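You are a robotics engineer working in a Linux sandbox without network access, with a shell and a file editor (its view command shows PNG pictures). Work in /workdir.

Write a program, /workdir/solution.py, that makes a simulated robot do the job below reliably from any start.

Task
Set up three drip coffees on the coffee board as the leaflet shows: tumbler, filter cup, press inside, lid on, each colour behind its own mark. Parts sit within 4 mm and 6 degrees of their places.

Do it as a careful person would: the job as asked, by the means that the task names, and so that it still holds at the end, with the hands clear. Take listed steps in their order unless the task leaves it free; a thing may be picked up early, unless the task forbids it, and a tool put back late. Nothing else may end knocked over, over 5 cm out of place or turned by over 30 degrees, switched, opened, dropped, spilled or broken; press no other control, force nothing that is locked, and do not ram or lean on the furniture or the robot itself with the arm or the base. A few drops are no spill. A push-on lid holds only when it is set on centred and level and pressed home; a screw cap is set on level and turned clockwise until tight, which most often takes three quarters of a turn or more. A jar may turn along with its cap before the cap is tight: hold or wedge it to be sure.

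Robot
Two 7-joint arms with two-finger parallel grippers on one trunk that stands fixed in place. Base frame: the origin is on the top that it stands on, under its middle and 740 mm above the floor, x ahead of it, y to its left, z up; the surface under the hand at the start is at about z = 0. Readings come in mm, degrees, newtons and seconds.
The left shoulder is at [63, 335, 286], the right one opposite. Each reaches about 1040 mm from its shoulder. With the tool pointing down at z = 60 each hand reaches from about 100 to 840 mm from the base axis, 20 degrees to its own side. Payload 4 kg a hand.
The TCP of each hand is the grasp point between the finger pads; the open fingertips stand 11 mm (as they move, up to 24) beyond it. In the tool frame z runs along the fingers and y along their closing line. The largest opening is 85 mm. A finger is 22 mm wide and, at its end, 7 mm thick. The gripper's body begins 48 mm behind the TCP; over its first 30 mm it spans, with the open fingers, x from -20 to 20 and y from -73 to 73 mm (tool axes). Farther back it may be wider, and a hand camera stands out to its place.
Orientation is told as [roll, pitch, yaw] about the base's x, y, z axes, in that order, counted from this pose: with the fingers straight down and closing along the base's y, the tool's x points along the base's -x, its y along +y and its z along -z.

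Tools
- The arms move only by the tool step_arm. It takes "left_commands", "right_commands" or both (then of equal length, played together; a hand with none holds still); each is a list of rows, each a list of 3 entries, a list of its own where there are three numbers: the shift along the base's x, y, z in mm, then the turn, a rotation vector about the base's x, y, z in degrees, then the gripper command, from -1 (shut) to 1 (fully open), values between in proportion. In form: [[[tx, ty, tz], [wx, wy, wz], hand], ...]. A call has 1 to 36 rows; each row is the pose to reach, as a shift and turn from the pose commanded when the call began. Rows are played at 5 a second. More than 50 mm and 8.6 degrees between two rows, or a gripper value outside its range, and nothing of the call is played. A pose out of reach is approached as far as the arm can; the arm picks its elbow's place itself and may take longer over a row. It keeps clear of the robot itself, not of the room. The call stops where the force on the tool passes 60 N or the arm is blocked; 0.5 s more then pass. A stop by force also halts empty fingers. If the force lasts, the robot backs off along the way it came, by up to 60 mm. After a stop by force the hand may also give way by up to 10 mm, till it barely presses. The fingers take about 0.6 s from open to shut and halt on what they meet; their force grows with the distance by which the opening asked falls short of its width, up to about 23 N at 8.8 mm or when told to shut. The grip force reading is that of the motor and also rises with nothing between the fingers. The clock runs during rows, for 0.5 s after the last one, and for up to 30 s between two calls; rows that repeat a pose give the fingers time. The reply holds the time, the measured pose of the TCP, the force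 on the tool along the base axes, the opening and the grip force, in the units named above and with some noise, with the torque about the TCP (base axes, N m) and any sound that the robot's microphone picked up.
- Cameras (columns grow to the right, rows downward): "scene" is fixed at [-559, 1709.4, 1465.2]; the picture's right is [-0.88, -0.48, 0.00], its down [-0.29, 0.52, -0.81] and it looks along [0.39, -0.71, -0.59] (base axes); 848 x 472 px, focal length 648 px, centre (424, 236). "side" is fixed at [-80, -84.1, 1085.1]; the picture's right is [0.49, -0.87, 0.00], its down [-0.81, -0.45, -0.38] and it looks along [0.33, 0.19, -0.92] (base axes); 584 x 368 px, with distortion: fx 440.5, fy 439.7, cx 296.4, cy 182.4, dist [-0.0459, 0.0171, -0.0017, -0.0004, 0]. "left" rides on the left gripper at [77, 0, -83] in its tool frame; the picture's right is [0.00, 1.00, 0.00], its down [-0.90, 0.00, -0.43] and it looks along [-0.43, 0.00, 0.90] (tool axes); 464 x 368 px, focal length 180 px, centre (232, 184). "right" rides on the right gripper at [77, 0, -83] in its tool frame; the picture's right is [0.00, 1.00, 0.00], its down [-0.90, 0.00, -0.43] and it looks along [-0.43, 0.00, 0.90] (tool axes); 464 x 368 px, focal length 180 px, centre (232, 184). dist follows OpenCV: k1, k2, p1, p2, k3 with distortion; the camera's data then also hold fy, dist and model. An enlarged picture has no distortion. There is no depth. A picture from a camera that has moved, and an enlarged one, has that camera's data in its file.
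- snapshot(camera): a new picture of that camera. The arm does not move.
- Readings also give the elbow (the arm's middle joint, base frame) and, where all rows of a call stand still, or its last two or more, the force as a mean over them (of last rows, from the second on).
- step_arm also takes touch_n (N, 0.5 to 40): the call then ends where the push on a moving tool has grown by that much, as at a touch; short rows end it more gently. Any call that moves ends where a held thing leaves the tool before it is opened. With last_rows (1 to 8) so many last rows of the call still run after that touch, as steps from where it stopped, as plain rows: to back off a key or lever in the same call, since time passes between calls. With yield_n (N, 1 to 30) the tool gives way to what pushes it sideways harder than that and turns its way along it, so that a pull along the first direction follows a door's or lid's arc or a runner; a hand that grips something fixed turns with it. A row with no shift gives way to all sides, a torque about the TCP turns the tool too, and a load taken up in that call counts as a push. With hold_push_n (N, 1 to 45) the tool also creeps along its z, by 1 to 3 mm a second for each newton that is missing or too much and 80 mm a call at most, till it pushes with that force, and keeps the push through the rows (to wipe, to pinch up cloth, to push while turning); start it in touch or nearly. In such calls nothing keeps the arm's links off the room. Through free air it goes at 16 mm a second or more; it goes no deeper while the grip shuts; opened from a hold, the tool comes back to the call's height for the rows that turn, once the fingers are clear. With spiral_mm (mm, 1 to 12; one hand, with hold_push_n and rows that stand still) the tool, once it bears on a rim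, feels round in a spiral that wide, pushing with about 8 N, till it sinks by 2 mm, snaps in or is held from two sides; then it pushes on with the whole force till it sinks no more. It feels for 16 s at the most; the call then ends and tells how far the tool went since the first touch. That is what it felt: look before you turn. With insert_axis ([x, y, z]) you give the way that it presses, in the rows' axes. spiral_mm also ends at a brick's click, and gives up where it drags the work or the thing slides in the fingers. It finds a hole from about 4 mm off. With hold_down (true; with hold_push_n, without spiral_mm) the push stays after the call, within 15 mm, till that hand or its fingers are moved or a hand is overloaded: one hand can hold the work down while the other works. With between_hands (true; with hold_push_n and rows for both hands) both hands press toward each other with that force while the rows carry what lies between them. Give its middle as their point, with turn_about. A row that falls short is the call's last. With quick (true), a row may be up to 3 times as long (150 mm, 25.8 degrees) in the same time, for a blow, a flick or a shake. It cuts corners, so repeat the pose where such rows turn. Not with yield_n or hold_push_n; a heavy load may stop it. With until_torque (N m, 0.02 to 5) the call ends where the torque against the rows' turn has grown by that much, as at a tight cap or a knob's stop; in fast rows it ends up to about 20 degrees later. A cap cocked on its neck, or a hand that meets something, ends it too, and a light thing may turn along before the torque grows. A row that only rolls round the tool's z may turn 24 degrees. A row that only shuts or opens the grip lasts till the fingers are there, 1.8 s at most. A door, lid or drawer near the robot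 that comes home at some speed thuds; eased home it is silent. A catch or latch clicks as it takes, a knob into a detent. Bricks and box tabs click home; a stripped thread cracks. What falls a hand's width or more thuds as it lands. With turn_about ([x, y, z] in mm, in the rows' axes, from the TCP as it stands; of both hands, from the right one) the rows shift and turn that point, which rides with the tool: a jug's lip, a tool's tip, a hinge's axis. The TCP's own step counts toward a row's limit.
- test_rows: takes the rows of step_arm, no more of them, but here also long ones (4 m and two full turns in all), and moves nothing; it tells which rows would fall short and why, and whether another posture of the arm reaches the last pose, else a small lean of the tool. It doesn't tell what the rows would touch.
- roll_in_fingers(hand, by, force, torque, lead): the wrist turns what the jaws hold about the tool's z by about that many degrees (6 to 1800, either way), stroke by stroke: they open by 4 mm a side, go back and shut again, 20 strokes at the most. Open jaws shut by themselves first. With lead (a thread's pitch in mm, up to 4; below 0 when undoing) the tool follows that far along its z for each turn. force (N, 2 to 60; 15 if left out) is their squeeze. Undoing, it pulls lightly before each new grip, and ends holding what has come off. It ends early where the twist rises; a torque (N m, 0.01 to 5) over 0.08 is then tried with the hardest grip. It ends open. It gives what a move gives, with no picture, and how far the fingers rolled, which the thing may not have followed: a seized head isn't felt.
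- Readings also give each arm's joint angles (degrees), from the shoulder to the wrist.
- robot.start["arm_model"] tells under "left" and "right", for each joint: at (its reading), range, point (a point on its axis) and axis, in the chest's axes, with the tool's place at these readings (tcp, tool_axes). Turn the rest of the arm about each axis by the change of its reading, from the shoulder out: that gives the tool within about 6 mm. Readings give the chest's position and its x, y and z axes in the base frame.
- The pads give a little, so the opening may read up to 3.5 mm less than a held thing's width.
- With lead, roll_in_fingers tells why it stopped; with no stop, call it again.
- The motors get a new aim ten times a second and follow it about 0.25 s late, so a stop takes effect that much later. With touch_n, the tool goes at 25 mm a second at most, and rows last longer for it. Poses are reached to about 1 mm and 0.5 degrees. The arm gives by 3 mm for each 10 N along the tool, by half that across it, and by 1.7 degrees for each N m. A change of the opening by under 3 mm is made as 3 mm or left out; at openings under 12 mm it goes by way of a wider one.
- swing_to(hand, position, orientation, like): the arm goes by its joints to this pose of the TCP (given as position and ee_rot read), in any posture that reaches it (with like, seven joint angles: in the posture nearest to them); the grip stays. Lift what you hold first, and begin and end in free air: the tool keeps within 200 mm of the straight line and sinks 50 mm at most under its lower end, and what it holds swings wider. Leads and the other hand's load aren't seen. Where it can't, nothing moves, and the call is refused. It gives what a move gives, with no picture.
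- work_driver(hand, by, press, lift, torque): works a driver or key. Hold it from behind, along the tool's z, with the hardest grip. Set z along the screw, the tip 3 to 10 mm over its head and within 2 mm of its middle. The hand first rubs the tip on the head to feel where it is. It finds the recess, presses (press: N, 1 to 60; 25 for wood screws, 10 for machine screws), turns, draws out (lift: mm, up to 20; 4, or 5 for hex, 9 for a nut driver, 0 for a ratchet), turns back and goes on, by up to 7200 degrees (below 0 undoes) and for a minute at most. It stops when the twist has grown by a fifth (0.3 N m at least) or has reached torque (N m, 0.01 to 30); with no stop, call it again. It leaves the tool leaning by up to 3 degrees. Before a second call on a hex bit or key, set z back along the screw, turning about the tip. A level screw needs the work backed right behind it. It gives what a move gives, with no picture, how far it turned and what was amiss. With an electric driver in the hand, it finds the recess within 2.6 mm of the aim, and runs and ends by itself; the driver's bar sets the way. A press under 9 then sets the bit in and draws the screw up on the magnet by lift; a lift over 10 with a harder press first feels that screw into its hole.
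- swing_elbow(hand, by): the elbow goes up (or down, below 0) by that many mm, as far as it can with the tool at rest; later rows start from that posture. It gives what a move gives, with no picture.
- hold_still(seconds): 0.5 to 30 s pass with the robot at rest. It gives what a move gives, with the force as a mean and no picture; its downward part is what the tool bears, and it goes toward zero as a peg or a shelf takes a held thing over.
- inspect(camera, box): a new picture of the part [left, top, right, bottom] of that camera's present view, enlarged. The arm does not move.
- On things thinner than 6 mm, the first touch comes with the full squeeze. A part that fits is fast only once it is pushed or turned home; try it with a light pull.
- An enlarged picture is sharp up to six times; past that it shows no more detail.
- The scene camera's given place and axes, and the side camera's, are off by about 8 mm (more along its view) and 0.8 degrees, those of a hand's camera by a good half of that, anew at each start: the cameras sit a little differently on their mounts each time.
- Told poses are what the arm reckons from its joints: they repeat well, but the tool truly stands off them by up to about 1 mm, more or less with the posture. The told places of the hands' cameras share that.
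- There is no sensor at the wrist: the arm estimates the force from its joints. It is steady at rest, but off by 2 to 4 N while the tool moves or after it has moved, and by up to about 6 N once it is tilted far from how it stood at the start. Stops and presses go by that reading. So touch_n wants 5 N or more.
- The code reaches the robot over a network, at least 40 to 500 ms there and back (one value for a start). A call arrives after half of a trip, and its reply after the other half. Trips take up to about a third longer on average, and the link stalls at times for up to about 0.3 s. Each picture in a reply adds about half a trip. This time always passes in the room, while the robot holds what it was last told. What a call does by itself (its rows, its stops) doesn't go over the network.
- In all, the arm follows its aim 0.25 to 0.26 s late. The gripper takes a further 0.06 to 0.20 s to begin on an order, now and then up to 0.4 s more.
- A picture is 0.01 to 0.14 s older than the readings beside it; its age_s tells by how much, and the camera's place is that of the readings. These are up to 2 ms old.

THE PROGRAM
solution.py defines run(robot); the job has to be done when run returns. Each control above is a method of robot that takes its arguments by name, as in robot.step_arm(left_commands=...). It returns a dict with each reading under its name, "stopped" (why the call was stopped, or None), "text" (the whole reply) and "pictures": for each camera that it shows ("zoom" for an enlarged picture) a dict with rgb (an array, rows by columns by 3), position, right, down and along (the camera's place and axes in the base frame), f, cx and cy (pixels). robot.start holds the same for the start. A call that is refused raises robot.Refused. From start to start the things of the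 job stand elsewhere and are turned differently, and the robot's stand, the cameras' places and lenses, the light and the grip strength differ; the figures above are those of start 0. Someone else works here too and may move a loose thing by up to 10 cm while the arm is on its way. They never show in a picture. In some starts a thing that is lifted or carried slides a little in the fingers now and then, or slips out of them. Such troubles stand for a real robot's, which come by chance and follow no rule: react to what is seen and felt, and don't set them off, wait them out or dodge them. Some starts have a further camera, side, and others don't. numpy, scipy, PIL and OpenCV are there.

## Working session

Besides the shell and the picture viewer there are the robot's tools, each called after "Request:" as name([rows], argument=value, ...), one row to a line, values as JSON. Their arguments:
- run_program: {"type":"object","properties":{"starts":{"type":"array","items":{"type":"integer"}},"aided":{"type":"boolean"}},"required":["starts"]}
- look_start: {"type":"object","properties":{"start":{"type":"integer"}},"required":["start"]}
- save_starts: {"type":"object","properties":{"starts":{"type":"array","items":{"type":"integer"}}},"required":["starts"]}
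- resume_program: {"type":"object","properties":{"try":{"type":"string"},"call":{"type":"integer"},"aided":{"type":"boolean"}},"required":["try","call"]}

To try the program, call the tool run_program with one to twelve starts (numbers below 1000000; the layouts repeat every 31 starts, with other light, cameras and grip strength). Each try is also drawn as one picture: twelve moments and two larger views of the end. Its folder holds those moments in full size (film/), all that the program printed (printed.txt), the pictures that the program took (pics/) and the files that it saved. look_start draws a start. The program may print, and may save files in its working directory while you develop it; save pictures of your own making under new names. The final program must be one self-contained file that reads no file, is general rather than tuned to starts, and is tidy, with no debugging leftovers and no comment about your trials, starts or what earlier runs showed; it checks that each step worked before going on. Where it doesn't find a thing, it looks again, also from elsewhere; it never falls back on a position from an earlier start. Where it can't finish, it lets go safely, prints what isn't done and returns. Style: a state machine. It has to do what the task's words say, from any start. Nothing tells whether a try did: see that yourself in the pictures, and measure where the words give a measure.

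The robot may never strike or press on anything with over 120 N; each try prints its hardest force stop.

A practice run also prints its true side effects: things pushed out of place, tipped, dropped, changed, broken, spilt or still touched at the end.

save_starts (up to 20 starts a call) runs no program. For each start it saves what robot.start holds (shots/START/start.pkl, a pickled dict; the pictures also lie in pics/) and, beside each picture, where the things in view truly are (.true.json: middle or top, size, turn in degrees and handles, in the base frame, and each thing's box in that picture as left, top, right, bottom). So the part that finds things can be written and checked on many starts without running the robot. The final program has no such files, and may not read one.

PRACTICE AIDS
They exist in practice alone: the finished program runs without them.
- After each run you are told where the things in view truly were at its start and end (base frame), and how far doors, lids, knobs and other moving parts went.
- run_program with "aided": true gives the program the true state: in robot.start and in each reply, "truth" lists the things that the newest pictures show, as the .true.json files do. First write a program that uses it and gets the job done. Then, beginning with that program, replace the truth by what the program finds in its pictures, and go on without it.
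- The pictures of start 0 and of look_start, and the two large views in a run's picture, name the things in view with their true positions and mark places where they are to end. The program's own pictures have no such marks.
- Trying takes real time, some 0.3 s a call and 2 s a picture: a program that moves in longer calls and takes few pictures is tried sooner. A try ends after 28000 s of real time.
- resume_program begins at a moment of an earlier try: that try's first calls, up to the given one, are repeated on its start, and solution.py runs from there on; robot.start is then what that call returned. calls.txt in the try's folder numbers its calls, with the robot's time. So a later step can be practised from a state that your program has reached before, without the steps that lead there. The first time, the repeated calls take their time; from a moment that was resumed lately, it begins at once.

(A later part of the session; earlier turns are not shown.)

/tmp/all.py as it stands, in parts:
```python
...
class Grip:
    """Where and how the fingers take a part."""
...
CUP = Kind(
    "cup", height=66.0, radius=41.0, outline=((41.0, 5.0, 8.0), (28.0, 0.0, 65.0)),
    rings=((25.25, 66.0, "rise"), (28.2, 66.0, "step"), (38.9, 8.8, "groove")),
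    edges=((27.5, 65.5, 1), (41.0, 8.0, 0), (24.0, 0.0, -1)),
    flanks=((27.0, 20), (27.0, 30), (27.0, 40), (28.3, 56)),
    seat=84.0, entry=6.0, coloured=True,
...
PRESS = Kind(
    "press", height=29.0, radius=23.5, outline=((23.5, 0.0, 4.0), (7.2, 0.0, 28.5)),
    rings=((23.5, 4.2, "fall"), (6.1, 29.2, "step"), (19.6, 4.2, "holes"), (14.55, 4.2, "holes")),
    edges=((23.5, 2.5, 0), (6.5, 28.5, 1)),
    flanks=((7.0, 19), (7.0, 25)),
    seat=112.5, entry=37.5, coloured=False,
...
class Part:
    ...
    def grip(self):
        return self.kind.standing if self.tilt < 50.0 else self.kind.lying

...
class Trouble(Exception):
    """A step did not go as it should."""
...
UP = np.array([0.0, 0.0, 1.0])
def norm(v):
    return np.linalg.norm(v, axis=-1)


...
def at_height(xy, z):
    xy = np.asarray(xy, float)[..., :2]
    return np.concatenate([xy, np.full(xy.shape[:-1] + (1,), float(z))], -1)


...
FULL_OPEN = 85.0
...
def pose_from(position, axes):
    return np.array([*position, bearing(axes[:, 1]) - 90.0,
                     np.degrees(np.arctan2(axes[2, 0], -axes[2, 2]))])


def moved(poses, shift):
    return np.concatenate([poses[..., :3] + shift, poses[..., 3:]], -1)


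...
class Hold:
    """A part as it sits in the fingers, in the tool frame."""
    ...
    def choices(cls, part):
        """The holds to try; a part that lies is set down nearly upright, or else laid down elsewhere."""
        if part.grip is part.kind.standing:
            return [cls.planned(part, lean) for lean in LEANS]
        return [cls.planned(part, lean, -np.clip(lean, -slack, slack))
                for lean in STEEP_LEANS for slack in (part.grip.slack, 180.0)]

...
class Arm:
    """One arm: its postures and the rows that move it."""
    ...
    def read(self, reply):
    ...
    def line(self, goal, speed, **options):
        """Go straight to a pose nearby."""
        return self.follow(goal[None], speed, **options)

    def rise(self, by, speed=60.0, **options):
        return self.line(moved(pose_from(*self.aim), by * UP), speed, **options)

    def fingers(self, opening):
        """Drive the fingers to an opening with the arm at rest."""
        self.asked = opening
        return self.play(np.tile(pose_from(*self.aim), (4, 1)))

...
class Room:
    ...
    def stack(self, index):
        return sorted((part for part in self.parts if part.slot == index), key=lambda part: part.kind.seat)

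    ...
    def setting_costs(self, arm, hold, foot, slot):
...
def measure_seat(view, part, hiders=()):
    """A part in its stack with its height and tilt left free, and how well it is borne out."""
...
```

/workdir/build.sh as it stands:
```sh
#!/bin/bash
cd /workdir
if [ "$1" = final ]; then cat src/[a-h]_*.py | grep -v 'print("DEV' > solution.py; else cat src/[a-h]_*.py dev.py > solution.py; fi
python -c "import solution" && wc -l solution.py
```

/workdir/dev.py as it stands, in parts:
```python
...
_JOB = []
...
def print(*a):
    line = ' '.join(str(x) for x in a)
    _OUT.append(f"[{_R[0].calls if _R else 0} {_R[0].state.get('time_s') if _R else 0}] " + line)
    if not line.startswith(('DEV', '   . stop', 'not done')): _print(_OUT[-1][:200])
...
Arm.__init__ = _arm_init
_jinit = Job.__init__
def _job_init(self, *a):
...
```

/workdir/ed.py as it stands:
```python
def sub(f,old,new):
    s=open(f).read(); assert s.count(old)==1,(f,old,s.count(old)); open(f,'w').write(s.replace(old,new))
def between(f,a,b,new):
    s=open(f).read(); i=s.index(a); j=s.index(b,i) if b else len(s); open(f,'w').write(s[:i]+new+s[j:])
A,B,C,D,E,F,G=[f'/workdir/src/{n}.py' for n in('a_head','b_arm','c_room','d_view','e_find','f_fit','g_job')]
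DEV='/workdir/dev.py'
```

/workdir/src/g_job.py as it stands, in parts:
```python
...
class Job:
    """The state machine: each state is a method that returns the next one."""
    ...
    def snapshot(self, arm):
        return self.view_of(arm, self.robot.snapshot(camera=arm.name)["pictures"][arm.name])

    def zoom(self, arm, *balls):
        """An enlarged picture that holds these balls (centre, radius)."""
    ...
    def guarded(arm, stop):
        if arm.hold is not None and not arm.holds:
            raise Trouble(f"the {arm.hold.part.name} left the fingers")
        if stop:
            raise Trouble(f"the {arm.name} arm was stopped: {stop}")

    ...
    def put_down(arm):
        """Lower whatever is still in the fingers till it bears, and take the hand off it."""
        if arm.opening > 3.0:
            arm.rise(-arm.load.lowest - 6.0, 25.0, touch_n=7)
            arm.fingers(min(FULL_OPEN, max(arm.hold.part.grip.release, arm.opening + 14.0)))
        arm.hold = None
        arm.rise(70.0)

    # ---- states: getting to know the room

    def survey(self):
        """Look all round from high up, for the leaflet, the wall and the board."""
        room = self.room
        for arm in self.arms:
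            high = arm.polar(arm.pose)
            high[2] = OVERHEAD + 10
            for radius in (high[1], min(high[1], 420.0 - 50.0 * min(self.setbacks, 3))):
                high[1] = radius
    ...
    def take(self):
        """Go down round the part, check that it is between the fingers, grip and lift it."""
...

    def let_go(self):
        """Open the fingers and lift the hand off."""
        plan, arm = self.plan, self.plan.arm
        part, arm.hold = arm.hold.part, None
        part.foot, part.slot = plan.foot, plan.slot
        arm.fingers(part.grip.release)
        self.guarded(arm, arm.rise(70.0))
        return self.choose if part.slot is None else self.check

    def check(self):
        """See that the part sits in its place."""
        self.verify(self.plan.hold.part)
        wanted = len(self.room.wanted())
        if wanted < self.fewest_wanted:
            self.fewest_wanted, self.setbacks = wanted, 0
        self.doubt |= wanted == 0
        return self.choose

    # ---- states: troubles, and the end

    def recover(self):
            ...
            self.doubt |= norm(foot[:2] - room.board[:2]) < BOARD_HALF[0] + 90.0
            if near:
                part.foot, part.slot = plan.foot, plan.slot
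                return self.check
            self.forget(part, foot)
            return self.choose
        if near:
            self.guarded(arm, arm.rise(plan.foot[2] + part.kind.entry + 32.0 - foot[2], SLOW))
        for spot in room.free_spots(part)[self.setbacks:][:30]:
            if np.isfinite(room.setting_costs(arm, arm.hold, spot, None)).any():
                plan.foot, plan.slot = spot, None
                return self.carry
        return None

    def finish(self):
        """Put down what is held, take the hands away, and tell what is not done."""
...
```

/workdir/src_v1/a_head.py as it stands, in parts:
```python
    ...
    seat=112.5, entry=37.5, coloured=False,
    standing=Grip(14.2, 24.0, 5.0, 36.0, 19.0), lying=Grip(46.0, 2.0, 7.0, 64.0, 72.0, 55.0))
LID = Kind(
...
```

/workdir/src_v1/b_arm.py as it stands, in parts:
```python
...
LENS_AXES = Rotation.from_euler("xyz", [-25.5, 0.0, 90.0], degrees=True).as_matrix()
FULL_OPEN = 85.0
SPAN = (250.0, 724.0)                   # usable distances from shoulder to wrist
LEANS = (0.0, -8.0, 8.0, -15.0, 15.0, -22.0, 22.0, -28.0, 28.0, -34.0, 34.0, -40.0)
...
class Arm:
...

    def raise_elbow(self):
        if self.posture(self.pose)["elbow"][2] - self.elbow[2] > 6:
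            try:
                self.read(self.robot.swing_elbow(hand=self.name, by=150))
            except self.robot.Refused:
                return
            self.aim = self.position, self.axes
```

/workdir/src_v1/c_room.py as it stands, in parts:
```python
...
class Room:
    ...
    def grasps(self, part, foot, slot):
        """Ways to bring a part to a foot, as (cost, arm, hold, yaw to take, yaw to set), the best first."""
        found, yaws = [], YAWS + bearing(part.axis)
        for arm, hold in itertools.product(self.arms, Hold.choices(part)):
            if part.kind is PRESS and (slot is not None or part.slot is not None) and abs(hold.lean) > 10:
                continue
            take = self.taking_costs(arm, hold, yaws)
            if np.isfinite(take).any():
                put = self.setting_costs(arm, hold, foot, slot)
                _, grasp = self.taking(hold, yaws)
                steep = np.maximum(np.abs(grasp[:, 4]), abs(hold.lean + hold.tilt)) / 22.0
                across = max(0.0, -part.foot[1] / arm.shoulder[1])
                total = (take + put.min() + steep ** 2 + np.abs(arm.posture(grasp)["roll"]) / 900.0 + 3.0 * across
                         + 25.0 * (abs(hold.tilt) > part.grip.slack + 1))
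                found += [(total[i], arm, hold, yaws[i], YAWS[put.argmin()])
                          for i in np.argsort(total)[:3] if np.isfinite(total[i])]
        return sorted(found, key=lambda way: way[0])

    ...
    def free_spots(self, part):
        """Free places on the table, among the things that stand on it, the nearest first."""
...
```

View /workdir/v/a.png

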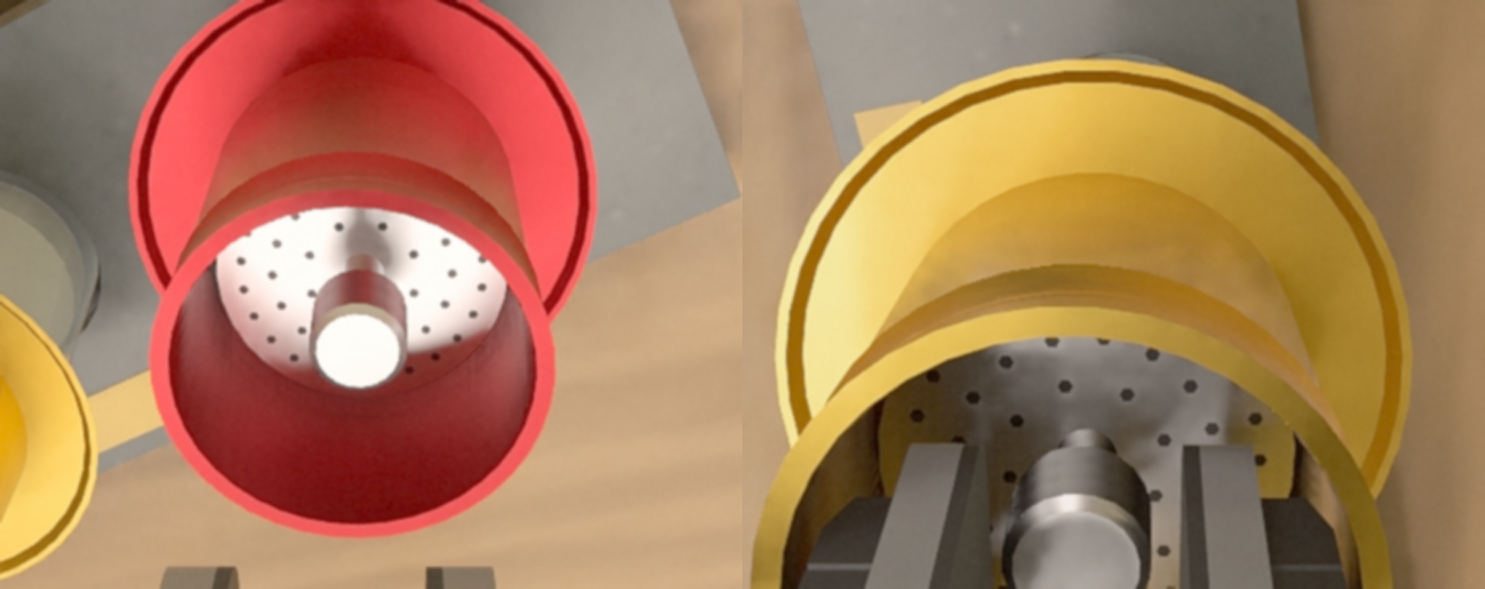

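```bash
cd /workdir && cat > solution.py <<'EOF'
import numpy as np
def run(robot):
    S={'p':np.zeros(3),'lean':0.}
    def g(o): return float(np.clip(2*o/85-1,-1,1))
    def go(p,o,n=3,lean=None):
        d=np.array(p,float)-S['p']; S['p']=np.array(p,float)
        return robot.step_arm(right_commands=[[(d*k/n).tolist(),[0,0,0],g(o)] for k in range(1,n+1)]+[[d.tolist(),[0,0,0],g(o)]]*3)
    def cup():
        r=robot.snapshot(camera='right')
        return [(t['centre'],t['tilt']) for t in r['truth'] if ('cup' in t['name'] or 'press' in t['name']) and np.linalg.norm(np.array(t['centre'][:2])-[238,45])<30]
    print(robot.start['right_position'],robot.start['right_ee_rot'],robot.start['right_opening'],cup())
    go([0,0,0],17.5)
    for z in (6,4,3,2,1,0,-1):
        out=[]
        for o in (17.5,19,21,23,26):
            go([0,0,z],14.5 if o<20.5 else 17.5)
            r=go([0,0,z],o); op,f,F=r['right_opening'],r['right_grasp_force'],r['right_wrist_force']; pos=r['right_position']
            go([0,0,z+4],o,4); c=cup(); go([0,0,z],o,4); go([0,0,z],17.5)
            out.append((o,op,f,c[0][0][2] if c else None))
            if c and c[0][0][2]>118.5: break
        print(z,pos,out,cup())
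EOF
```

```text
(no output)
```

Request:
resume_program(try="023_start118", call=277, aided=true)

```text
start 118: the program ran to its end; ended at 765 s after 147 calls; force stops 0; side effects: none; picture: runs/024_start118/film.png
truly, at the start (base frame, mm): coffee board middle [230.0, 42.0, 11.0], turned -78.0 degrees; milk tumbler middle [435.0, 276.0, 39.0], turned -64.0 degrees; filter cup middle [389.0, -334.0, 33.0], turned -105.0 degrees; filter press middle [181.0, 277.0, 15.0], turned 54.0 degrees; filter lid middle [155.0, -423.0, 15.0], turned -84.0 degrees; milk tumbler middle [352.0, 351.0, 39.0], turned -89.0 degrees; filter cup middle [281.0, -487.0, 33.0], turned 20.0 degrees; filter press middle [207.0, 369.0, 15.0], turned -90.0 degrees; filter lid middle [302.0, -189.0, 15.0], turned -94.0 degrees; milk tumbler middle [405.0, 464.0, 39.0], turned -148.0 degrees; filter cup middle [400.0, -178.0, 33.0], turned -81.0 degrees; filter press middle [249.0, 459.0, 15.0], turned -69.0 degrees; filter lid middle [185.0, -288.0, 15.0], turned -54.0 degrees; leaflet middle [589.0, -53.0, 133.0], turned -97.0 degrees
truly, at the end (base frame, mm): coffee board middle [230.0, 42.0, 11.0], turned -78.0 degrees; milk tumbler middle [260.0, -58.0, 51.0], turned -109.0 degrees; filter cup middle [217.0, 147.0, 117.0], turned -45.0 degrees; filter press middle [259.0, -58.0, 127.0], turned 8.0 degrees; filter lid middle [155.0, -423.0, 15.0], turned -84.0 degrees; milk tumbler middle [239.0, 45.0, 51.0], turned -164.0 degrees; filter cup middle [238.0, 44.0, 117.0], turned 96.0 degrees; filter press middle [238.0, 43.0, 127.0], turned -120.0 degrees; filter lid middle [302.0, -189.0, 15.0], turned -94.0 degrees; milk tumbler middle [217.0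, 147.0, 51.0], turned 121.0 degrees; filter cup middle [260.0, -58.0, 117.0], turned -68.0 degrees; filter press middle [249.0, 459.0, 15.0], turned -69.0 degrees; filter lid middle [185.0, -288.0, 15.0], turned -54.0 degrees; leaflet middle [589.0, -53.0, 133.0], turned -97.0 degrees
[238.6, 42.0, 156.2] [0.1, 7.8, -89.8] 14.4 [([239.0, 45.0, 117.0], 0), ([239.0, 44.0, 127.0], 0)]
6 [238.5, 41.6, 162.3] [(17.5, 18.0, 0.0, 117.0), (19, 18.7, 0.0, 117.0), (21, 21.2, 0.1, 120.0)] [([238.0, 45.0, 117.0], 0), ([238.0, 44.0, 127.0], 0)]
4 [238.9, 41.7, 160.1] [(17.5, 17.3, 0.0, 117.0), (19, 19.3, 0.1, 117.0), (21, 19.3, 0.0, 117.0), (23, 22.9, 0.1, 121.0)] [([238.0, 44.0, 117.0], 0), ([238.0, 43.0, 127.0], 0)]
3 [238.6, 41.4, 159.3] [(17.5, 17.3, 0.1, 117.0), (19, 19.3, 0.1, 117.0), (21, 21.6, 0.2, 121.0)] [([238.0, 44.0, 117.0], 0), ([239.0, 44.0, 127.0], 0)]
2 [238.7, 41.5, 158.1] [(17.5, 17.3, 0.0, 117.0), (19, 19.3, 0.0, 117.0), (21, 21.6, 0.0, 121.0)] [([238.0, 44.0, 117.0], 0), ([239.0, 44.0, 127.0], 0)]
1 [238.8, 41.9, 157.3] [(17.5, 17.3, 0.1, 117.0), (19, 19.3, 0.1, 117.0), (21, 21.2, 0.1, 121.0)] [([238.0, 44.0, 117.0], 0), ([238.0, 43.0, 127.0], 0)]
0 [238.8, 41.6, 155.9] [(17.5, 16.4, 0.1, 117.0), (19, 19.3, 0.0, 117.0), (21, 19.3, 0.0, 117.0), (23, 22.3, 0.1, 121.0)] [([238.0, 44.0, 117.0], 0), ([238.0, 43.0, 127.0], 0)]
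-1 [238.4, 41.6, 155.0] [(17.5, 17.3, 0.0, 117.0), (19, 19.3, 0.0, 117.0), (21, 21.2, 0.1, 121.0)] [([238.0, 44.0, 117.0], 0), ([238.0, 43.0, 127.0], 0)]
```

```bash
cd /workdir && cat > p.py <<'EOF'
from ed import *
sub(A,'Grip(14.2, 24.0, 5.0, 36.0, 19.0)','Grip(14.2, 24.0, 5.0, 36.0, 17.5)')
sub(B,'''    def raise_elbow(self):
''','''    def release(self):
        """Open the fingers off what they hold, by no less than the smallest step that they take."""
        self.fingers(min(FULL_OPEN, max(self.hold.part.grip.release, self.opening + LEAST_STEP)))
        self.hold = None

    def raise_elbow(self):
''')
sub(B,'''FULL_OPEN = 85.0
''','''FULL_OPEN, LEAST_STEP = 85.0, 3.2       # of the fingers
''')
sub(G,'''            arm.fingers(min(FULL_OPEN, max(arm.hold.part.grip.release, arm.opening + 14.0)))
''','''            arm.release()
''')
between(G,'    def let_go(self):','    def check(self):','''    def let_go(self):
        """Open the fingers and lift the hand off; in a cup, see first that they do not wedge and lift it."""
        plan, arm = self.plan, self.plan.arm
        hold, part = arm.hold, arm.hold.part
        arm.release()
        if part.kind is PRESS and plan.slot is not None:
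            cup = self.room.stack(plan.slot)[1]
            arm.rise(5.0, 25.0)
            found, score = measure_seat(self.zoom(arm, (cup.middle, CUP.radius + 22)), cup)
            print("DEV leave", arm.opening, round(hold.lean), found.foot - cup.foot, round(found.tilt, 1), round(score, 2))
            if score > 0.5 and found.foot[2] > CUP.seat + 2.5:
                arm.rise(-5.0, 25.0)
                arm.fingers(0.0)
                arm.hold = hold
                raise Trouble(f"the {cup.name} comes up with the fingers")
        part.foot, part.slot = plan.foot, plan.slot
        self.guarded(arm, arm.rise(70.0))
        return self.choose if part.slot is None else self.check

''')
s=open(DEV).read()
if '_WEDGE' not in s:
    s=s.replace("_jinit = Job.__init__","""_WEDGE = [0, 22.5, 0, 21.0]
_release = Arm.release
def _rel(self):
    o = _WEDGE.pop(0) if _WEDGE and self.hold.part.kind is PRESS and _JOB[0].plan.slot is not None else 0
    if o: self.fingers(o); self.hold = None
    else: _release(self)
Arm.release = _rel
_jinit = Job.__init__""")
    open(DEV,'w').write(s)
EOF
python p.py && ./build.sh
```

```text
1988 solution.py
```

Request:
run_program(starts=[118,122,123], aided=true)

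```text
start 118: the program ran to its end; ended at 1044 s after 572 calls; force stops 0; side effects: none; picture: runs/025_start118/film.png
truly, at the start (base frame, mm): coffee board middle [230.0, 42.0, 11.0], turned -78.0 degrees; milk tumbler middle [435.0, 276.0, 39.0], turned -64.0 degrees; filter cup middle [389.0, -334.0, 33.0], turned -105.0 degrees; filter press middle [181.0, 277.0, 15.0], turned 54.0 degrees; filter lid middle [155.0, -423.0, 15.0], turned -84.0 degrees; milk tumbler middle [352.0, 351.0, 39.0], turned -89.0 degrees; filter cup middle [281.0, -487.0, 33.0], turned 20.0 degrees; filter press middle [207.0, 369.0, 15.0], turned -90.0 degrees; filter lid middle [302.0, -189.0, 15.0], turned -94.0 degrees; milk tumbler middle [405.0, 464.0, 39.0], turned -148.0 degrees; filter cup middle [400.0, -178.0, 33.0], turned -81.0 degrees; filter press middle [249.0, 459.0, 15.0], turned -69.0 degrees; filter lid middle [185.0, -288.0, 15.0], turned -54.0 degrees; leaflet middle [589.0, -53.0, 133.0], turned -97.0 degrees
truly, at the end (base frame, mm): coffee board middle [230.0, 42.0, 11.0], turned -78.0 degrees; milk tumbler middle [260.0, -58.0, 51.0], turned -109.0 degrees; filter cup middle [344.0, 8.0, 33.0], turned -44.0 degrees; filter press middle [259.0, -58.0, 127.0], turned 24.0 degrees; filter lid middle [155.0, -423.0, 15.0], turned -84.0 degrees; milk tumbler middle [239.0, 45.0, 51.0], turned -164.0 degrees; filter cup middle [238.0, 45.0, 117.0], turned 94.0 degrees; filter press middle [239.0, 46.0, 127.0], turned 179.0 degrees; filter lid middle [302.0, -189.0, 15.0], turned -94.0 degrees; milk tumbler middle [218.0, 148.0, 51.0], turned 121.0 degrees; filter cup middle [260.0, -57.0, 117.0], turned -50.0 degrees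; filter press middle [343.0, 8.0, 43.0], turned -129.0 degrees; filter lid middle [185.0, -288.0, 15.0], turned -54.0 degrees
[262 488.5] let_go: the gold cup comes up with the fingers
[325 605.6] the press is not where it was
[436 773.0] the press is not where it was
[453 799.5] the press is not where it was
[484 853.9] take: the right arm was stopped: stopped in row 4 (right hand): the force on the tool changed by as much as was asked; the commanded pose now lies on the row's line, as far along as the to
[495 879.4] take: the left arm was stopped: stopped in row 4 (left hand): the force on the tool changed by as much as was asked; the commanded pose now lies on the row's line, as far along as the tool
[505 902.1] take: the right arm was stopped: stopped in row 4 (right hand): the force on the tool changed by as much as was asked; the commanded pose now lies on the row's line, as far along as the to
[515 924.2] take: the left arm was stopped: stopped in row 4 (left hand): the force on the tool changed by as much as was asked; the commanded pose now lies on the row's line, as far along as the tool
[524 942.8] take: the left arm was stopped: stopped in row 4 (left hand): the force on the tool changed by as much as was asked; the commanded pose now lies on the row's line, as far along as the tool
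[536 969.6] take: the right arm was stopped: stopped in row 4 (right hand): the force on the tool changed by as much as was asked; the commanded pose now lies on the row's line, as far along as the to
[545 988.7] take: the right arm was stopped: stopped in row 4 (right hand): the force on the tool changed by as much as was asked; the commanded pose now lies on the row's line, as far along as the to
[556 1012.3] take: the left arm was stopped: stopped in row 4 (left hand): the force on the tool changed by as much as was asked; the commanded pose now lies on the row's line, as far along as the too
[565 1030.7] take: the left arm was stopped: stopped in row 4 (left hand): the force on the tool changed by as much as was asked; the commanded pose now lies on the row's line, as far along as the too
[572 1043.9] dev: calls 572 pictures 133 robot time 1043.9 cpu 82

start 122: the program ran to its end; ended at 514 s after 291 calls; force stops 0; side effects: none; picture: runs/025_start122/film.png
truly, at the start (base frame, mm): coffee board middle [282.0, 48.0, 11.0], turned 64.0 degrees; milk tumbler middle [351.0, 283.0, 39.0], turned -89.0 degrees; filter cup middle [372.0, -321.0, 33.0], turned -89.0 degrees; filter press middle [261.0, 273.0, 15.0], turned -97.0 degrees; filter lid middle [236.0, -393.0, 15.0], turned -55.0 degrees; milk tumbler middle [384.0, 375.0, 39.0], turned -95.0 degrees; filter cup middle [506.0, -422.0, 33.0], turned -99.0 degrees; filter press middle [227.0, 383.0, 15.0], turned -100.0 degrees; filter lid middle [208.0, -197.0, 15.0], turned 130.0 degrees; milk tumbler middle [472.0, 421.0, 39.0], turned -128.0 degrees; filter cup middle [426.0, -214.0, 33.0], turned 173.0 degrees; filter press middle [333.0, 485.0, 15.0], turned -53.0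 degrees; filter lid middle [313.0, -225.0, 15.0], turned -71.0 degrees; leaflet middle [547.0, 91.0, 133.0], turned -89.0 degrees
truly, at the end (base frame, mm): coffee board middle [282.0, 48.0, 11.0], turned 64.0 degrees; milk tumbler middle [228.0, -43.0, 51.0], turned -134.0 degrees; filter cup middle [228.0, -42.0, 117.0], turned -29.0 degrees; filter press middle [228.0, -43.0, 127.0], turned -139.0 degrees; filter lid middle [236.0, -393.0, 15.0], turned -55.0 degrees; milk tumbler middle [274.0, 52.0, 51.0], turned 176.0 degrees; filter cup middle [274.0, 53.0, 117.0], turned 36.0 degrees; filter press middle [274.0, 52.0, 127.0], turned -116.0 degrees; filter lid middle [208.0, -197.0, 15.0], turned 130.0 degrees; milk tumbler middle [322.0, 146.0, 51.0], turned 147.0 degrees; filter cup middle [321.0, 147.0, 117.0], turned -141.0 degrees; filter press middle [333.0, 485.0, 15.0], turned -53.0 degrees; filter lid middle [313.0, -225.0, 15.0], turned -71.0 degrees
[281 492.2] let_go: the gold cup comes up with the fingers
[291 513.6] dev: calls 291 pictures 69 robot time 513.6 cpu 41

start 123: the program ran to its end; ended at 794 s after 433 calls; force stops 0; side effects: none; picture: runs/025_start123/film.png
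truly, at the start (base frame, mm): coffee board middle [198.0, 0.0, 11.0], turned -68.0 degrees; milk tumbler middle [382.0, 152.0, 39.0], turned -89.0 degrees; filter cup middle [403.0, -359.0, 33.0], turned -78.0 degrees; filter press middle [218.0, 232.0, 15.0], turned -88.0 degrees; filter lid middle [170.0, -409.0, 15.0], turned -120.0 degrees; milk tumbler middle [407.0, 313.0, 39.0], turned -97.0 degrees; filter cup middle [416.0, -513.0, 33.0], turned -79.0 degrees; filter press middle [176.0, 326.0, 15.0], turned -121.0 degrees; filter lid middle [179.0, -268.0, 15.0], turned -95.0 degrees; milk tumbler middle [436.0, 417.0, 39.0], turned -164.0 degrees; filter cup middle [391.0, -138.0, 33.0], turned 179.0 degrees; filter press middle [232.0, 433.0, 15.0], turned 128.0 degrees; filter lid middle [321.0, -254.0, 15.0], turned -106.0 degrees; leaflet middle [580.0, -48.0, 133.0], turned -95.0 degrees
truly, at the end (base frame, mm): coffee board middle [198.0, 0.0, 11.0], turned -68.0 degrees; milk tumbler middle [246.0, -94.0, 51.0], turned -119.0 degrees; filter cup middle [166.0, 99.0, 117.0], turned -2.0 degrees; filter press middle [245.0, -95.0, 127.0], turned -118.0 degrees; filter lid middle [166.0, 100.0, 159.0], turned -15.0 degrees; milk tumbler middle [206.0, 3.0, 51.0], turned -172.0 degrees; filter cup middle [205.0, 2.0, 117.0], turned -6.0 degrees; filter press middle [205.0, 2.0, 127.0], turned 161.0 degrees; filter lid middle [205.0, 2.0, 159.0], turned -65.0 degrees; milk tumbler middle [166.0, 100.0, 51.0], turned 106.0 degrees; filter cup middle [245.0, -94.0, 117.0], turned 179.0 degrees; filter press middle [166.0, 100.0, 127.0], turned -7.0 degrees; filter lid middle [245.0, -94.0, 159.0], turned -62.0 degrees
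[264 492.0] let_go: the gold cup comes up with the fingers
[319 596.1] let_go: the silver cup comes up with the fingers
[433 793.5] three drip coffees are set up
[433 793.5] dev: calls 433 pictures 109 robot time 793.5 cpu 55
```

```bash
cd /workdir && grep -h "DEV leave" runs/025*/dev.txt; echo; awk -F'[][ ]' '$2>=250 && $2<=490' runs/025_start118/dev.txt | cut -c1-200 | grep -v "DEV stray\|\. stop" | head -80; echo; awk -F'[][ ]' '$2>=265' runs/025_start122/dev.txt | cut -c1-200
```

```text
[239 444.7] DEV leave 18.0 -8 [0.2 0.5 0.4] 0.4 0.87
[260 484.3] DEV leave 22.3 8 [ 0.2 -0.5  5.3] 0.7 0.98
[295 551.8] DEV leave 18.0 0 [0.5 0.2 0.2] 0.1 0.94
[315 587.6] DEV leave 20.0 -8 [-0.1 -0.1  2.4] 1.0 0.8
[254 438.8] DEV leave 17.9 -8 [-0.   0.   0.8] 0.1 0.92
[279 488.0] DEV leave 22.0 8 [-0.5 -0.5  4.8] 0.4 0.98
[241 449.3] DEV leave 18.1 0 [-0.   0.3  0.2] 0.3 0.96
[262 487.7] DEV leave 21.8 -8 [ 0.  -1.3  5. ] 0.4 0.9
[297 555.8] DEV leave 17.0 0 [0.2 0.1 0. ] 0.2 0.9
[317 592.1] DEV leave 20.4 -8 [-0.  -0.8  4.2] 0.3 0.95
[348 647.4] DEV leave 18.9 0 [ 0.5 -0.  -0.1] 0.2 0.9

[253 471.8] DEV hold press [-0.   0.1  0.3] -0.0 0.97
[253 471.8] DEV under gold cup [-0.2  0.   0. ] [-1.   0.9  0. ] 0.88
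[255 474.8] DEV hold press [ 0.4 -0.  -0.4] 0.0 0.96
[257 481.1] DEV down press [0.2 0.7 0.5] [0.5 0.5 0.8]
[260 484.3] DEV leave 22.3 8 [ 0.2 -0.5  5.3] 0.7 0.98
[262 488.5] let_go: the gold cup comes up with the fingers
[267 497.3] DEV hold press [-0.7 -0.   0.8] 0.0 0.97
[269 500.1] DEV hold press [-0.1  0.   0.3] 0.0 1.0
[271 505.3] DEV down press [-0.5 -0.5 -0.6] [0.5 0.  0.4]
[283 530.6] DEV take press left [380.4 258.8   0. ] [-0.2 -0.1  0. ] 1.0 [0.2 0.1 0. ]
[284 532.6] DEV grip press 14.0
[288 539.2] DEV hold press [-0.4  0.   0.3] 0.0 0.91
[288 539.2] DEV under gold cup [ 0.3 -0.   0. ] [-0.7  0.9  0. ] 0.91
[290 542.0] DEV hold press [ 0.3  0.  -0.4] -0.0 0.8
[292 548.5] DEV down press [ 0.5 -0.7  0.3] [ 0.5 -0.3 -1.1]
[295 551.8] DEV leave 18.0 0 [0.5 0.2 0.2] 0.1 0.94
[297 554.9] DEV seat press [ 1.2  1.5 -0.5] 0.0 0.95
[303 565.7] DEV take press left [249.8 459.7   0. ] [ 0.2 -0.2  0. ] 1.0 [-0.1  0.3  0.3]
[304 567.8] DEV grip press 14.0
[308 575.1] DEV hold press [ 0.1  0.  -0.1] 0.0 0.88
[308 575.1] DEV under silver cup [1.  0.8 0. ] [1.3 1.8 0. ] 0.94
[310 577.9] DEV hold press [-0.2 -0.   0.3] 0.0 0.72
[312 584.2] DEV down press [-0.5  0.2 -0.2] [ 0.3 -0.6 -1.1]
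[315 587.6] DEV leave 20.0 -8 [-0.1 -0.1  2.4] 1.0 0.8
[317 590.9] DEV seat press [-0.5 -0.   0. ] 0.0 0.02
[322 602.1] DEV seat press [ 3.1 -0.1 -0.7] 1.3 0.32
[325 605.6] DEV seat press [-7.8 -4.   3.1] 6.0 0.36
[325 605.6] the press is not where it was
[416 740.3] DEV blob [340.  10.  12.] None
[421 747.0] DEV blob [340.  10.  12.] ('press', array([333.1,   4.5,   0. ]))
[425 752.5] DEV blob [ 300. -190.   12.] ('gold lid', array([ 301.5, -188.5,    0. ]))
[426 752.5] DEV blob [ 185. -285.   12.] ('red lid', array([ 185. , -288.3,    0. ]))
[429 758.6] DEV blob [ 160. -420.   12.] ('silver lid', array([ 155.1, -423.6,    0. ]))
[436 773.0] the press is not where it was
[445 785.2] DEV blob [340.  10.  12.] None
[449 791.7] DEV blob [340.  10.  12.] ('press', array([331.7,  10.4,   0. ]))
[453 799.5] the press is not where it was
[462 812.2] DEV blob [340.  10.  12.] None
[466 818.7] DEV blob [340.  10.  12.] None
[483 851.0] DEV lies press right [338.4  24.4 115.1 -59.3 -11.3] 14.999999999999998 0.53
[484 853.9] take: the right arm was stopped: stopped in row 4 (right hand): the force on the tool changed by as much as was asked; the commanded pose now lies on the row's line, as far along as the to

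[267 465.5] DEV take press right [224.4 382.8   0. ] [ 0.5 -0.1  0. ] 0.95 [ 0.4 -0.2 -0. ]
[268 467.6] DEV grip press 14.4
[272 476.2] DEV hold press [-0.  -0.2 -0.5] 0.0 0.89
[272 476.2] DEV under gold cup [0.2 0.7 0. ] [-3.4  0.2  0. ] 0.88
[274 478.8] DEV hold press [ 0.  -0.   0.2] 0.0 0.91
[276 484.8]    . stop 276 484.8 stopped in row 11 (right hand): the force on the tool changed by as much as was asked; the commanded pose now  [185.0, 546.2, 359.7] [273.4, 49.1, 156.2] []
[276 484.8] DEV down press [-0.4  0.2 -0.3] [1.  0.1 0.7]
[279 488.0] DEV leave 22.0 8 [-0.5 -0.5  4.8] 0.4 0.98
[281 492.2] let_go: the gold cup comes up with the fingers
[286 502.0]    . stop 286 502.0 stopped in row 17 (right hand): the force on the tool changed by as much as was asked; the commanded pose now  [185.0, 546.2, 359.7] [273.4, 49.2, 156.4] []
[291 513.6] not done: the press behind the gold mark
[291 513.6] not done: the press behind the red mark
[291 513.6] not done: the lid behind the silver mark
[291 513.6] not done: the lid behind the gold mark
[291 513.6] not done: the lid behind the red mark
[291 513.6] dev: calls 291 pictures 69 robot time 513.6 cpu 41
```

```bash
cd /workdir && cat > p.py <<'EOF'
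from ed import *
between(G,'    def let_go(self):','    def check(self):','''    def let_go(self):
        """Open the fingers and lift the hand off."""
        plan, arm = self.plan, self.plan.arm
        hold, part = arm.hold, arm.hold.part
        arm.release()
        if part.kind is PRESS and plan.slot is not None and not self.leave_cup(arm, self.room.stack(plan.slot)[1]):
            arm.fingers(0.0)
            arm.hold = hold
            raise Trouble("the cup comes up with the fingers")
        part.foot, part.slot = plan.foot, plan.slot
        self.guarded(arm, arm.rise(55.0 if part.kind is PRESS else 70.0))
        return self.choose if part.slot is None else self.check

''')
sub(G,'''    # ---- states: getting to know the room
''','''    def leave_cup(self, arm, cup):
        """Draw the fingers out of a cup by steps.  False, and back down, if they wedge and lift it."""
        down = pose_from(*arm.aim)
        for height in (6.0, 12.0, 18.0):
            arm.line(moved(down, height * UP), 25.0)
            found, score = measure_seat(self.zoom(arm, (cup.middle, CUP.radius + 22)), cup)
            print("DEV leave", height, arm.opening, round(down[4]), found.foot - cup.foot, round(found.tilt, 1), round(score, 2))
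            if score > 0.5 and found.foot[2] > CUP.seat + 2.0:
                arm.line(down, 25.0, touch_n=12)
                return False
        return True

    # ---- states: getting to know the room
''')
sub(G,'''        for spot in room.free_spots(part)[self.setbacks:][:30]:
''','''        part.foot = at_height(foot, 0.0)
        for spot in room.free_spots(part)[self.setbacks:]:
''')
sub(C,'''        for arm, hold in itertools.product(self.arms, Hold.choices(part)):
            if part.kind is PRESS and (slot is not None or part.slot is not None) and abs(hold.lean) > 10:
                continue
''','''        in_cup = part.kind is PRESS and (slot is not None or part.slot is not None)
        for arm, hold in itertools.product(self.arms, Hold.choices(part)):
            if in_cup and abs(hold.lean) > 10:
                continue
''')
sub(C,'''abs(hold.lean + hold.tilt)) / 22.0
''','''abs(hold.lean + hold.tilt)) / (7.0 if in_cup else 22.0)
''')
sub(DEV,'_WEDGE = [0, 22.5, 0, 21.0]','_WEDGE = [20.2, 0, 21.0, 0, 19.8]')
EOF
python p.py && grep -n "part.foot" src/g_job.py src/c_room.py | head -60; ./build.sh
```

```text
src/g_job.py:117:                    part.foot, part.seated = at_height(found.foot, part.kind.seat), True
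src/g_job.py:121:            self.forget(part, part.foot)
src/g_job.py:124:        part.foot, part.seated = best.foot, False
src/g_job.py:229:                print("DEV blob", blob, part and (part.name, part.foot))
src/g_job.py:239:            places += [(part.foot + UP * part.kind.height, 24.0, (-4.0,)) for part in room.stack(slot)[:2][-1:]]
src/g_job.py:260:                      if part.slot is not None or self.lost is not None and norm((part.foot - self.lost)[:2]) > 120]
src/g_job.py:317:        part, planned = hold.part, hold.part.foot
src/g_job.py:327:            found, score = locate(view, part.kind, part.foot, 16.0, self.opaque([part]))
src/g_job.py:330:            self.forget(part, part.foot)
src/g_job.py:332:        part.foot = found.foot
src/g_job.py:333:        return self.take if norm(part.foot - planned) < 6 else self.choose
src/g_job.py:343:            found, score = locate(view, part.kind, part.foot, 8.0, self.opaque([part]))
src/g_job.py:344:            print("DEV take", part.name, arm.name, part.foot, found.foot - part.foot, round(score, 2), view.tool[0] - grasp[:3])
src/g_job.py:345:            if score < 0.4 or norm(found.foot - part.foot) > 3.5:
src/g_job.py:348:            hold = Hold(part, (part.foot - tcp) @ axes * [1, 0, 1], hold.axis)
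src/g_job.py:356:            part.foot, part.slot = at_height(part.foot, 0.0), None
src/g_job.py:375:        part.foot, part.axis = self.plan.foot, UP
src/g_job.py:435:        part.foot, part.slot = plan.foot, plan.slot
src/g_job.py:472:                part.foot, part.slot = plan.foot, plan.slot
src/g_job.py:478:        part.foot = at_height(foot, 0.0)
src/c_room.py:97:            self.parts.remove(min(loose, key=lambda known: norm(known.foot - part.foot)))
src/c_room.py:110:                part.foot = to_base(frame, to_frame(self.board, part.foot)[None])[0]
src/c_room.py:229:        foot = part.foot + part.grip.height * side * (side @ part.axis)[..., None]
src/c_room.py:280:                across = max(0.0, -part.foot[1] / arm.shoulder[1])
src/c_room.py:304:        price = norm(spots - part.foot) / 150 + 3 * np.clip(1 - free / 90, 0, 1) + np.clip(330 - bases, 0, None) / 25
src/c_room.py:320:            origin = part.foot, part.slot
src/c_room.py:321:            part.foot, part.slot = spot, None
src/c_room.py:323:            part.foot, part.slot = origin
1996 solution.py
```

```bash
cd /workdir && cat > p.py <<'EOF'
from ed import *
between(G,'        part.foot = at_height(foot, 0.0)\n','    def finish(self):','''        part.foot = at_height(foot, part.foot[2])
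        spots = (spot for spot in room.free_spots(part)
                 if np.isfinite(room.setting_costs(arm, arm.hold, spot, None)).any())
        plan.foot, plan.slot = next(itertools.islice(spots, self.setbacks, None), None), None
        return None if plan.foot is None else self.carry

''')
EOF
python p.py && ./build.sh && sed -n '/def recover/,/def finish/p' src/g_job.py
```

```text
1995 solution.py
    def recover(self):
        """Get the hands free and up after a trouble."""
        room, plan = self.room, self.plan
        if room.board is None:
            return self.survey
        if not all(arm.mount.any() for arm in self.arms):
            return self.calibrate
        if plan is None:
            return self.choose
        arm, part = plan.arm, plan.hold.part
        if arm.hold is None:
            if room.clearance(arm, arm.pose[None], arm.opening)[0] < 20.0:
                arm.fingers(max(arm.opening, part.opening))
                arm.rise(60.0)
            return self.choose
        arm.fingers(0.0)
        foot = arm.load.foot
        near = plan.slot is not None and norm(foot[:2] - plan.foot[:2]) < 25.0
        if not arm.holds:
            self.put_down(arm)
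            self.doubt |= norm(foot[:2] - room.board[:2]) < BOARD_HALF[0] + 90.0
            if near:
                part.foot, part.slot = plan.foot, plan.slot
                return self.check
            self.forget(part, foot)
            return self.choose
        if near:
            self.guarded(arm, arm.rise(plan.foot[2] + part.kind.entry + 32.0 - foot[2], SLOW))
        part.foot = at_height(foot, part.foot[2])
        spots = (spot for spot in room.free_spots(part)
                 if np.isfinite(room.setting_costs(arm, arm.hold, spot, None)).any())
        plan.foot, plan.slot = next(itertools.islice(spots, self.setbacks, None), None), None
        return None if plan.foot is None else self.carry

    def finish(self):
```

Request:
run_program(starts=[118,122,124,125], aided=true)

```text
start 118: the program ran to its end; ended at 764 s after 420 calls; force stops 0; side effects: none; picture: runs/026_start118/film.png
truly, at the start (base frame, mm): coffee board middle [230.0, 42.0, 11.0], turned -78.0 degrees; milk tumbler middle [435.0, 276.0, 39.0], turned -64.0 degrees; filter cup middle [389.0, -334.0, 33.0], turned -105.0 degrees; filter press middle [181.0, 277.0, 15.0], turned 54.0 degrees; filter lid middle [155.0, -423.0, 15.0], turned -84.0 degrees; milk tumbler middle [352.0, 351.0, 39.0], turned -89.0 degrees; filter cup middle [281.0, -487.0, 33.0], turned 20.0 degrees; filter press middle [207.0, 369.0, 15.0], turned -90.0 degrees; filter lid middle [302.0, -189.0, 15.0], turned -94.0 degrees; milk tumbler middle [405.0, 464.0, 39.0], turned -148.0 degrees; filter cup middle [400.0, -178.0, 33.0], turned -81.0 degrees; filter press middle [249.0, 459.0, 15.0], turned -69.0 degrees; filter lid middle [185.0, -288.0, 15.0], turned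 -54.0 degrees; leaflet middle [589.0, -53.0, 133.0], turned -97.0 degrees
truly, at the end (base frame, mm): coffee board middle [230.0, 42.0, 11.0], turned -78.0 degrees; milk tumbler middle [259.0, -58.0, 51.0], turned -109.0 degrees; filter cup middle [218.0, 147.0, 117.0], turned -45.0 degrees; filter press middle [260.0, -60.0, 127.0], turned 24.0 degrees; filter lid middle [218.0, 147.0, 159.0], turned -8.0 degrees; milk tumbler middle [238.0, 45.0, 51.0], turned -165.0 degrees; filter cup middle [238.0, 45.0, 117.0], turned 96.0 degrees; filter press middle [238.0, 44.0, 127.0], turned -120.0 degrees; filter lid middle [238.0, 45.0, 159.0], turned -79.0 degrees; milk tumbler middle [218.0, 148.0, 51.0], turned 121.0 degrees; filter cup middle [260.0, -59.0, 117.0], turned -50.0 degrees; filter press middle [219.0, 147.0, 127.0], turned -173.0 degrees; filter lid middle [260.0, -60.0, 159.0], turned -9.0 degrees
[295 544.6] let_go: the cup comes up with the fingers
[420 764.0] three drip coffees are set up
[420 764.0] dev: calls 420 pictures 109 robot time 764.0 cpu 61

start 122: the program ran to its end; ended at 689 s after 405 calls; force stops 0; side effects: none; picture: runs/026_start122/film.png
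truly, at the start (base frame, mm): coffee board middle [282.0, 48.0, 11.0], turned 64.0 degrees; milk tumbler middle [351.0, 283.0, 39.0], turned -89.0 degrees; filter cup middle [372.0, -321.0, 33.0], turned -89.0 degrees; filter press middle [261.0, 273.0, 15.0], turned -97.0 degrees; filter lid middle [236.0, -393.0, 15.0], turned -55.0 degrees; milk tumbler middle [384.0, 375.0, 39.0], turned -95.0 degrees; filter cup middle [506.0, -422.0, 33.0], turned -99.0 degrees; filter press middle [227.0, 383.0, 15.0], turned -100.0 degrees; filter lid middle [208.0, -197.0, 15.0], turned 130.0 degrees; milk tumbler middle [472.0, 421.0, 39.0], turned -128.0 degrees; filter cup middle [426.0, -214.0, 33.0], turned 173.0 degrees; filter press middle [333.0, 485.0, 15.0], turned -53.0 degrees; filter lid middle [313.0, -225.0, 15.0], turned -71.0 degrees; leaflet middle [547.0, 91.0, 133.0], turned -89.0 degrees
truly, at the end (base frame, mm): coffee board middle [282.0, 48.0, 11.0], turned 64.0 degrees; milk tumbler middle [228.0, -43.0, 51.0], turned -134.0 degrees; filter cup middle [228.0, -42.0, 117.0], turned -29.0 degrees; filter press middle [228.0, -42.0, 127.0], turned -139.0 degrees; filter lid middle [228.0, -41.0, 159.0], turned 40.0 degrees; milk tumbler middle [274.0, 52.0, 51.0], turned 175.0 degrees; filter cup middle [274.0, 52.0, 117.0], turned 41.0 degrees; filter press middle [274.0, 53.0, 127.0], turned -131.0 degrees; filter lid middle [274.0, 53.0, 159.0], turned 145.0 degrees; milk tumbler middle [322.0, 146.0, 51.0], turned 142.0 degrees; filter cup middle [322.0, 147.0, 117.0], turned -154.0 degrees; filter press middle [322.0, 147.0, 127.0], turned -126.0 degrees; filter lid middle [321.0, 148.0, 159.0], turned -12.0 degrees
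[405 688.7] three drip coffees are set up
[405 688.7] dev: calls 405 pictures 103 robot time 688.7 cpu 57

start 124: the program ran to its end; ended at 745 s after 448 calls; force stops 0; side effects: none; picture: runs/026_start124/film.png
truly, at the start (base frame, mm): coffee board middle [310.0, 127.0, 11.0], turned 26.0 degrees; milk tumbler middle [367.0, 338.0, 39.0], turned -62.0 degrees; filter cup middle [488.0, -89.0, 33.0], turned -57.0 degrees; filter press middle [216.0, 350.0, 15.0], turned 29.0 degrees; filter lid middle [150.0, -241.0, 15.0], turned -82.0 degrees; milk tumbler middle [419.0, 461.0, 39.0], turned -80.0 degrees; filter cup middle [373.0, -356.0, 33.0], turned -68.0 degrees; filter press middle [196.0, 437.0, 15.0], turned -59.0 degrees; filter lid middle [132.0, -98.0, 15.0], turned -89.0 degrees; milk tumbler middle [392.0, 544.0, 39.0], turned -88.0 degrees; filter cup middle [373.0, -75.0, 33.0], turned -93.0 degrees; filter press middle [310.0, 473.0, 15.0], turned -84.0 degrees; filter lid middle [353.0, -215.0, 15.0], turned -81.0 degrees; leaflet middle [616.0, 218.0, 133.0], turned -85.0 degrees
truly, at the end (base frame, mm): coffee board middle [310.0, 127.0, 11.0], turned 26.0 degrees; milk tumbler middle [213.0, 88.0, 51.0], turned -126.0 degrees; filter cup middle [213.0, 88.0, 117.0], turned -13.0 degrees; filter press middle [212.0, 88.0, 127.0], turned 14.0 degrees; filter lid middle [213.0, 88.0, 159.0], turned -97.0 degrees; milk tumbler middle [307.0, 135.0, 51.0], turned -145.0 degrees; filter cup middle [308.0, 135.0, 117.0], turned 35.0 degrees; filter press middle [402.0, 182.0, 127.0], turned -143.0 degrees; filter lid middle [308.0, 135.0, 159.0], turned -119.0 degrees; milk tumbler middle [400.0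, 182.0, 51.0], turned -143.0 degrees; filter cup middle [401.0, 182.0, 117.0], turned -77.0 degrees; filter press middle [308.0, 136.0, 127.0], turned -158.0 degrees; filter lid middle [401.0, 183.0, 159.0], turned -37.0 degrees
[217 370.8] carry: the gold cup left the fingers
[219 374.7] the gold cup is not where it was
[280 476.0] the press is not where it was
[325 546.6] carry: the press left the fingers
[327 550.5] the press is not where it was
[448 745.0] three drip coffees are set up
[448 745.0] dev: calls 448 pictures 117 robot time 745.0 cpu 59

start 125: the program ran to its end; ended at 723 s after 416 calls; force stops 0; side effects: none; picture: runs/026_start125/film.png
truly, at the start (base frame, mm): coffee board middle [261.0, 3.0, 11.0], turned -17.0 degrees; milk tumbler middle [354.0, 206.0, 39.0], turned 70.0 degrees; filter cup middle [506.0, -185.0, 33.0], turned -52.0 degrees; filter press middle [244.0, 269.0, 15.0], turned -105.0 degrees; filter lid middle [168.0, -272.0, 15.0], turned -96.0 degrees; milk tumbler middle [411.0, 338.0, 39.0], turned -71.0 degrees; filter cup middle [240.0, -484.0, 33.0], turned -94.0 degrees; filter press middle [274.0, 363.0, 15.0], turned -80.0 degrees; filter lid middle [222.0, -167.0, 15.0], turned 108.0 degrees; milk tumbler middle [451.0, 466.0, 39.0], turned -99.0 degrees; filter cup middle [375.0, -196.0, 33.0], turned -82.0 degrees; filter press middle [269.0, 463.0, 15.0], turned -87.0 degrees; filter lid middle [352.0, -335.0, 15.0], turned -106.0 degrees; leaflet middle [587.0, 116.0, 133.0], turned -86.0 degrees
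truly, at the end (base frame, mm): coffee board middle [261.0, 3.0, 11.0], turned -17.0 degrees; milk tumbler middle [162.0, 42.0, 51.0], turned 55.0 degrees; filter cup middle [163.0, 41.0, 117.0], turned -23.0 degrees; filter press middle [365.0, -20.0, 127.0], turned -135.0 degrees; filter lid middle [164.0, 41.0, 159.0], turned -66.0 degrees; milk tumbler middle [363.0, -20.0, 51.0], turned -116.0 degrees; filter cup middle [263.0, 11.0, 117.0], turned 57.0 degrees; filter press middle [263.0, 11.0, 127.0], turned -156.0 degrees; filter lid middle [264.0, 11.0, 159.0], turned 108.0 degrees; milk tumbler middle [262.0, 11.0, 51.0], turned -167.0 degrees; filter cup middle [364.0, -20.0, 117.0], turned -50.0 degrees; filter press middle [163.0, 42.0, 127.0], turned 168.0 degrees; filter lid middle [364.0, -20.0, 159.0], turned -46.0 degrees
[297 528.6] let_go: the cup comes up with the fingers
[416 723.4] three drip coffees are set up
[416 723.4] dev: calls 416 pictures 109 robot time 723.4 cpu 53
```

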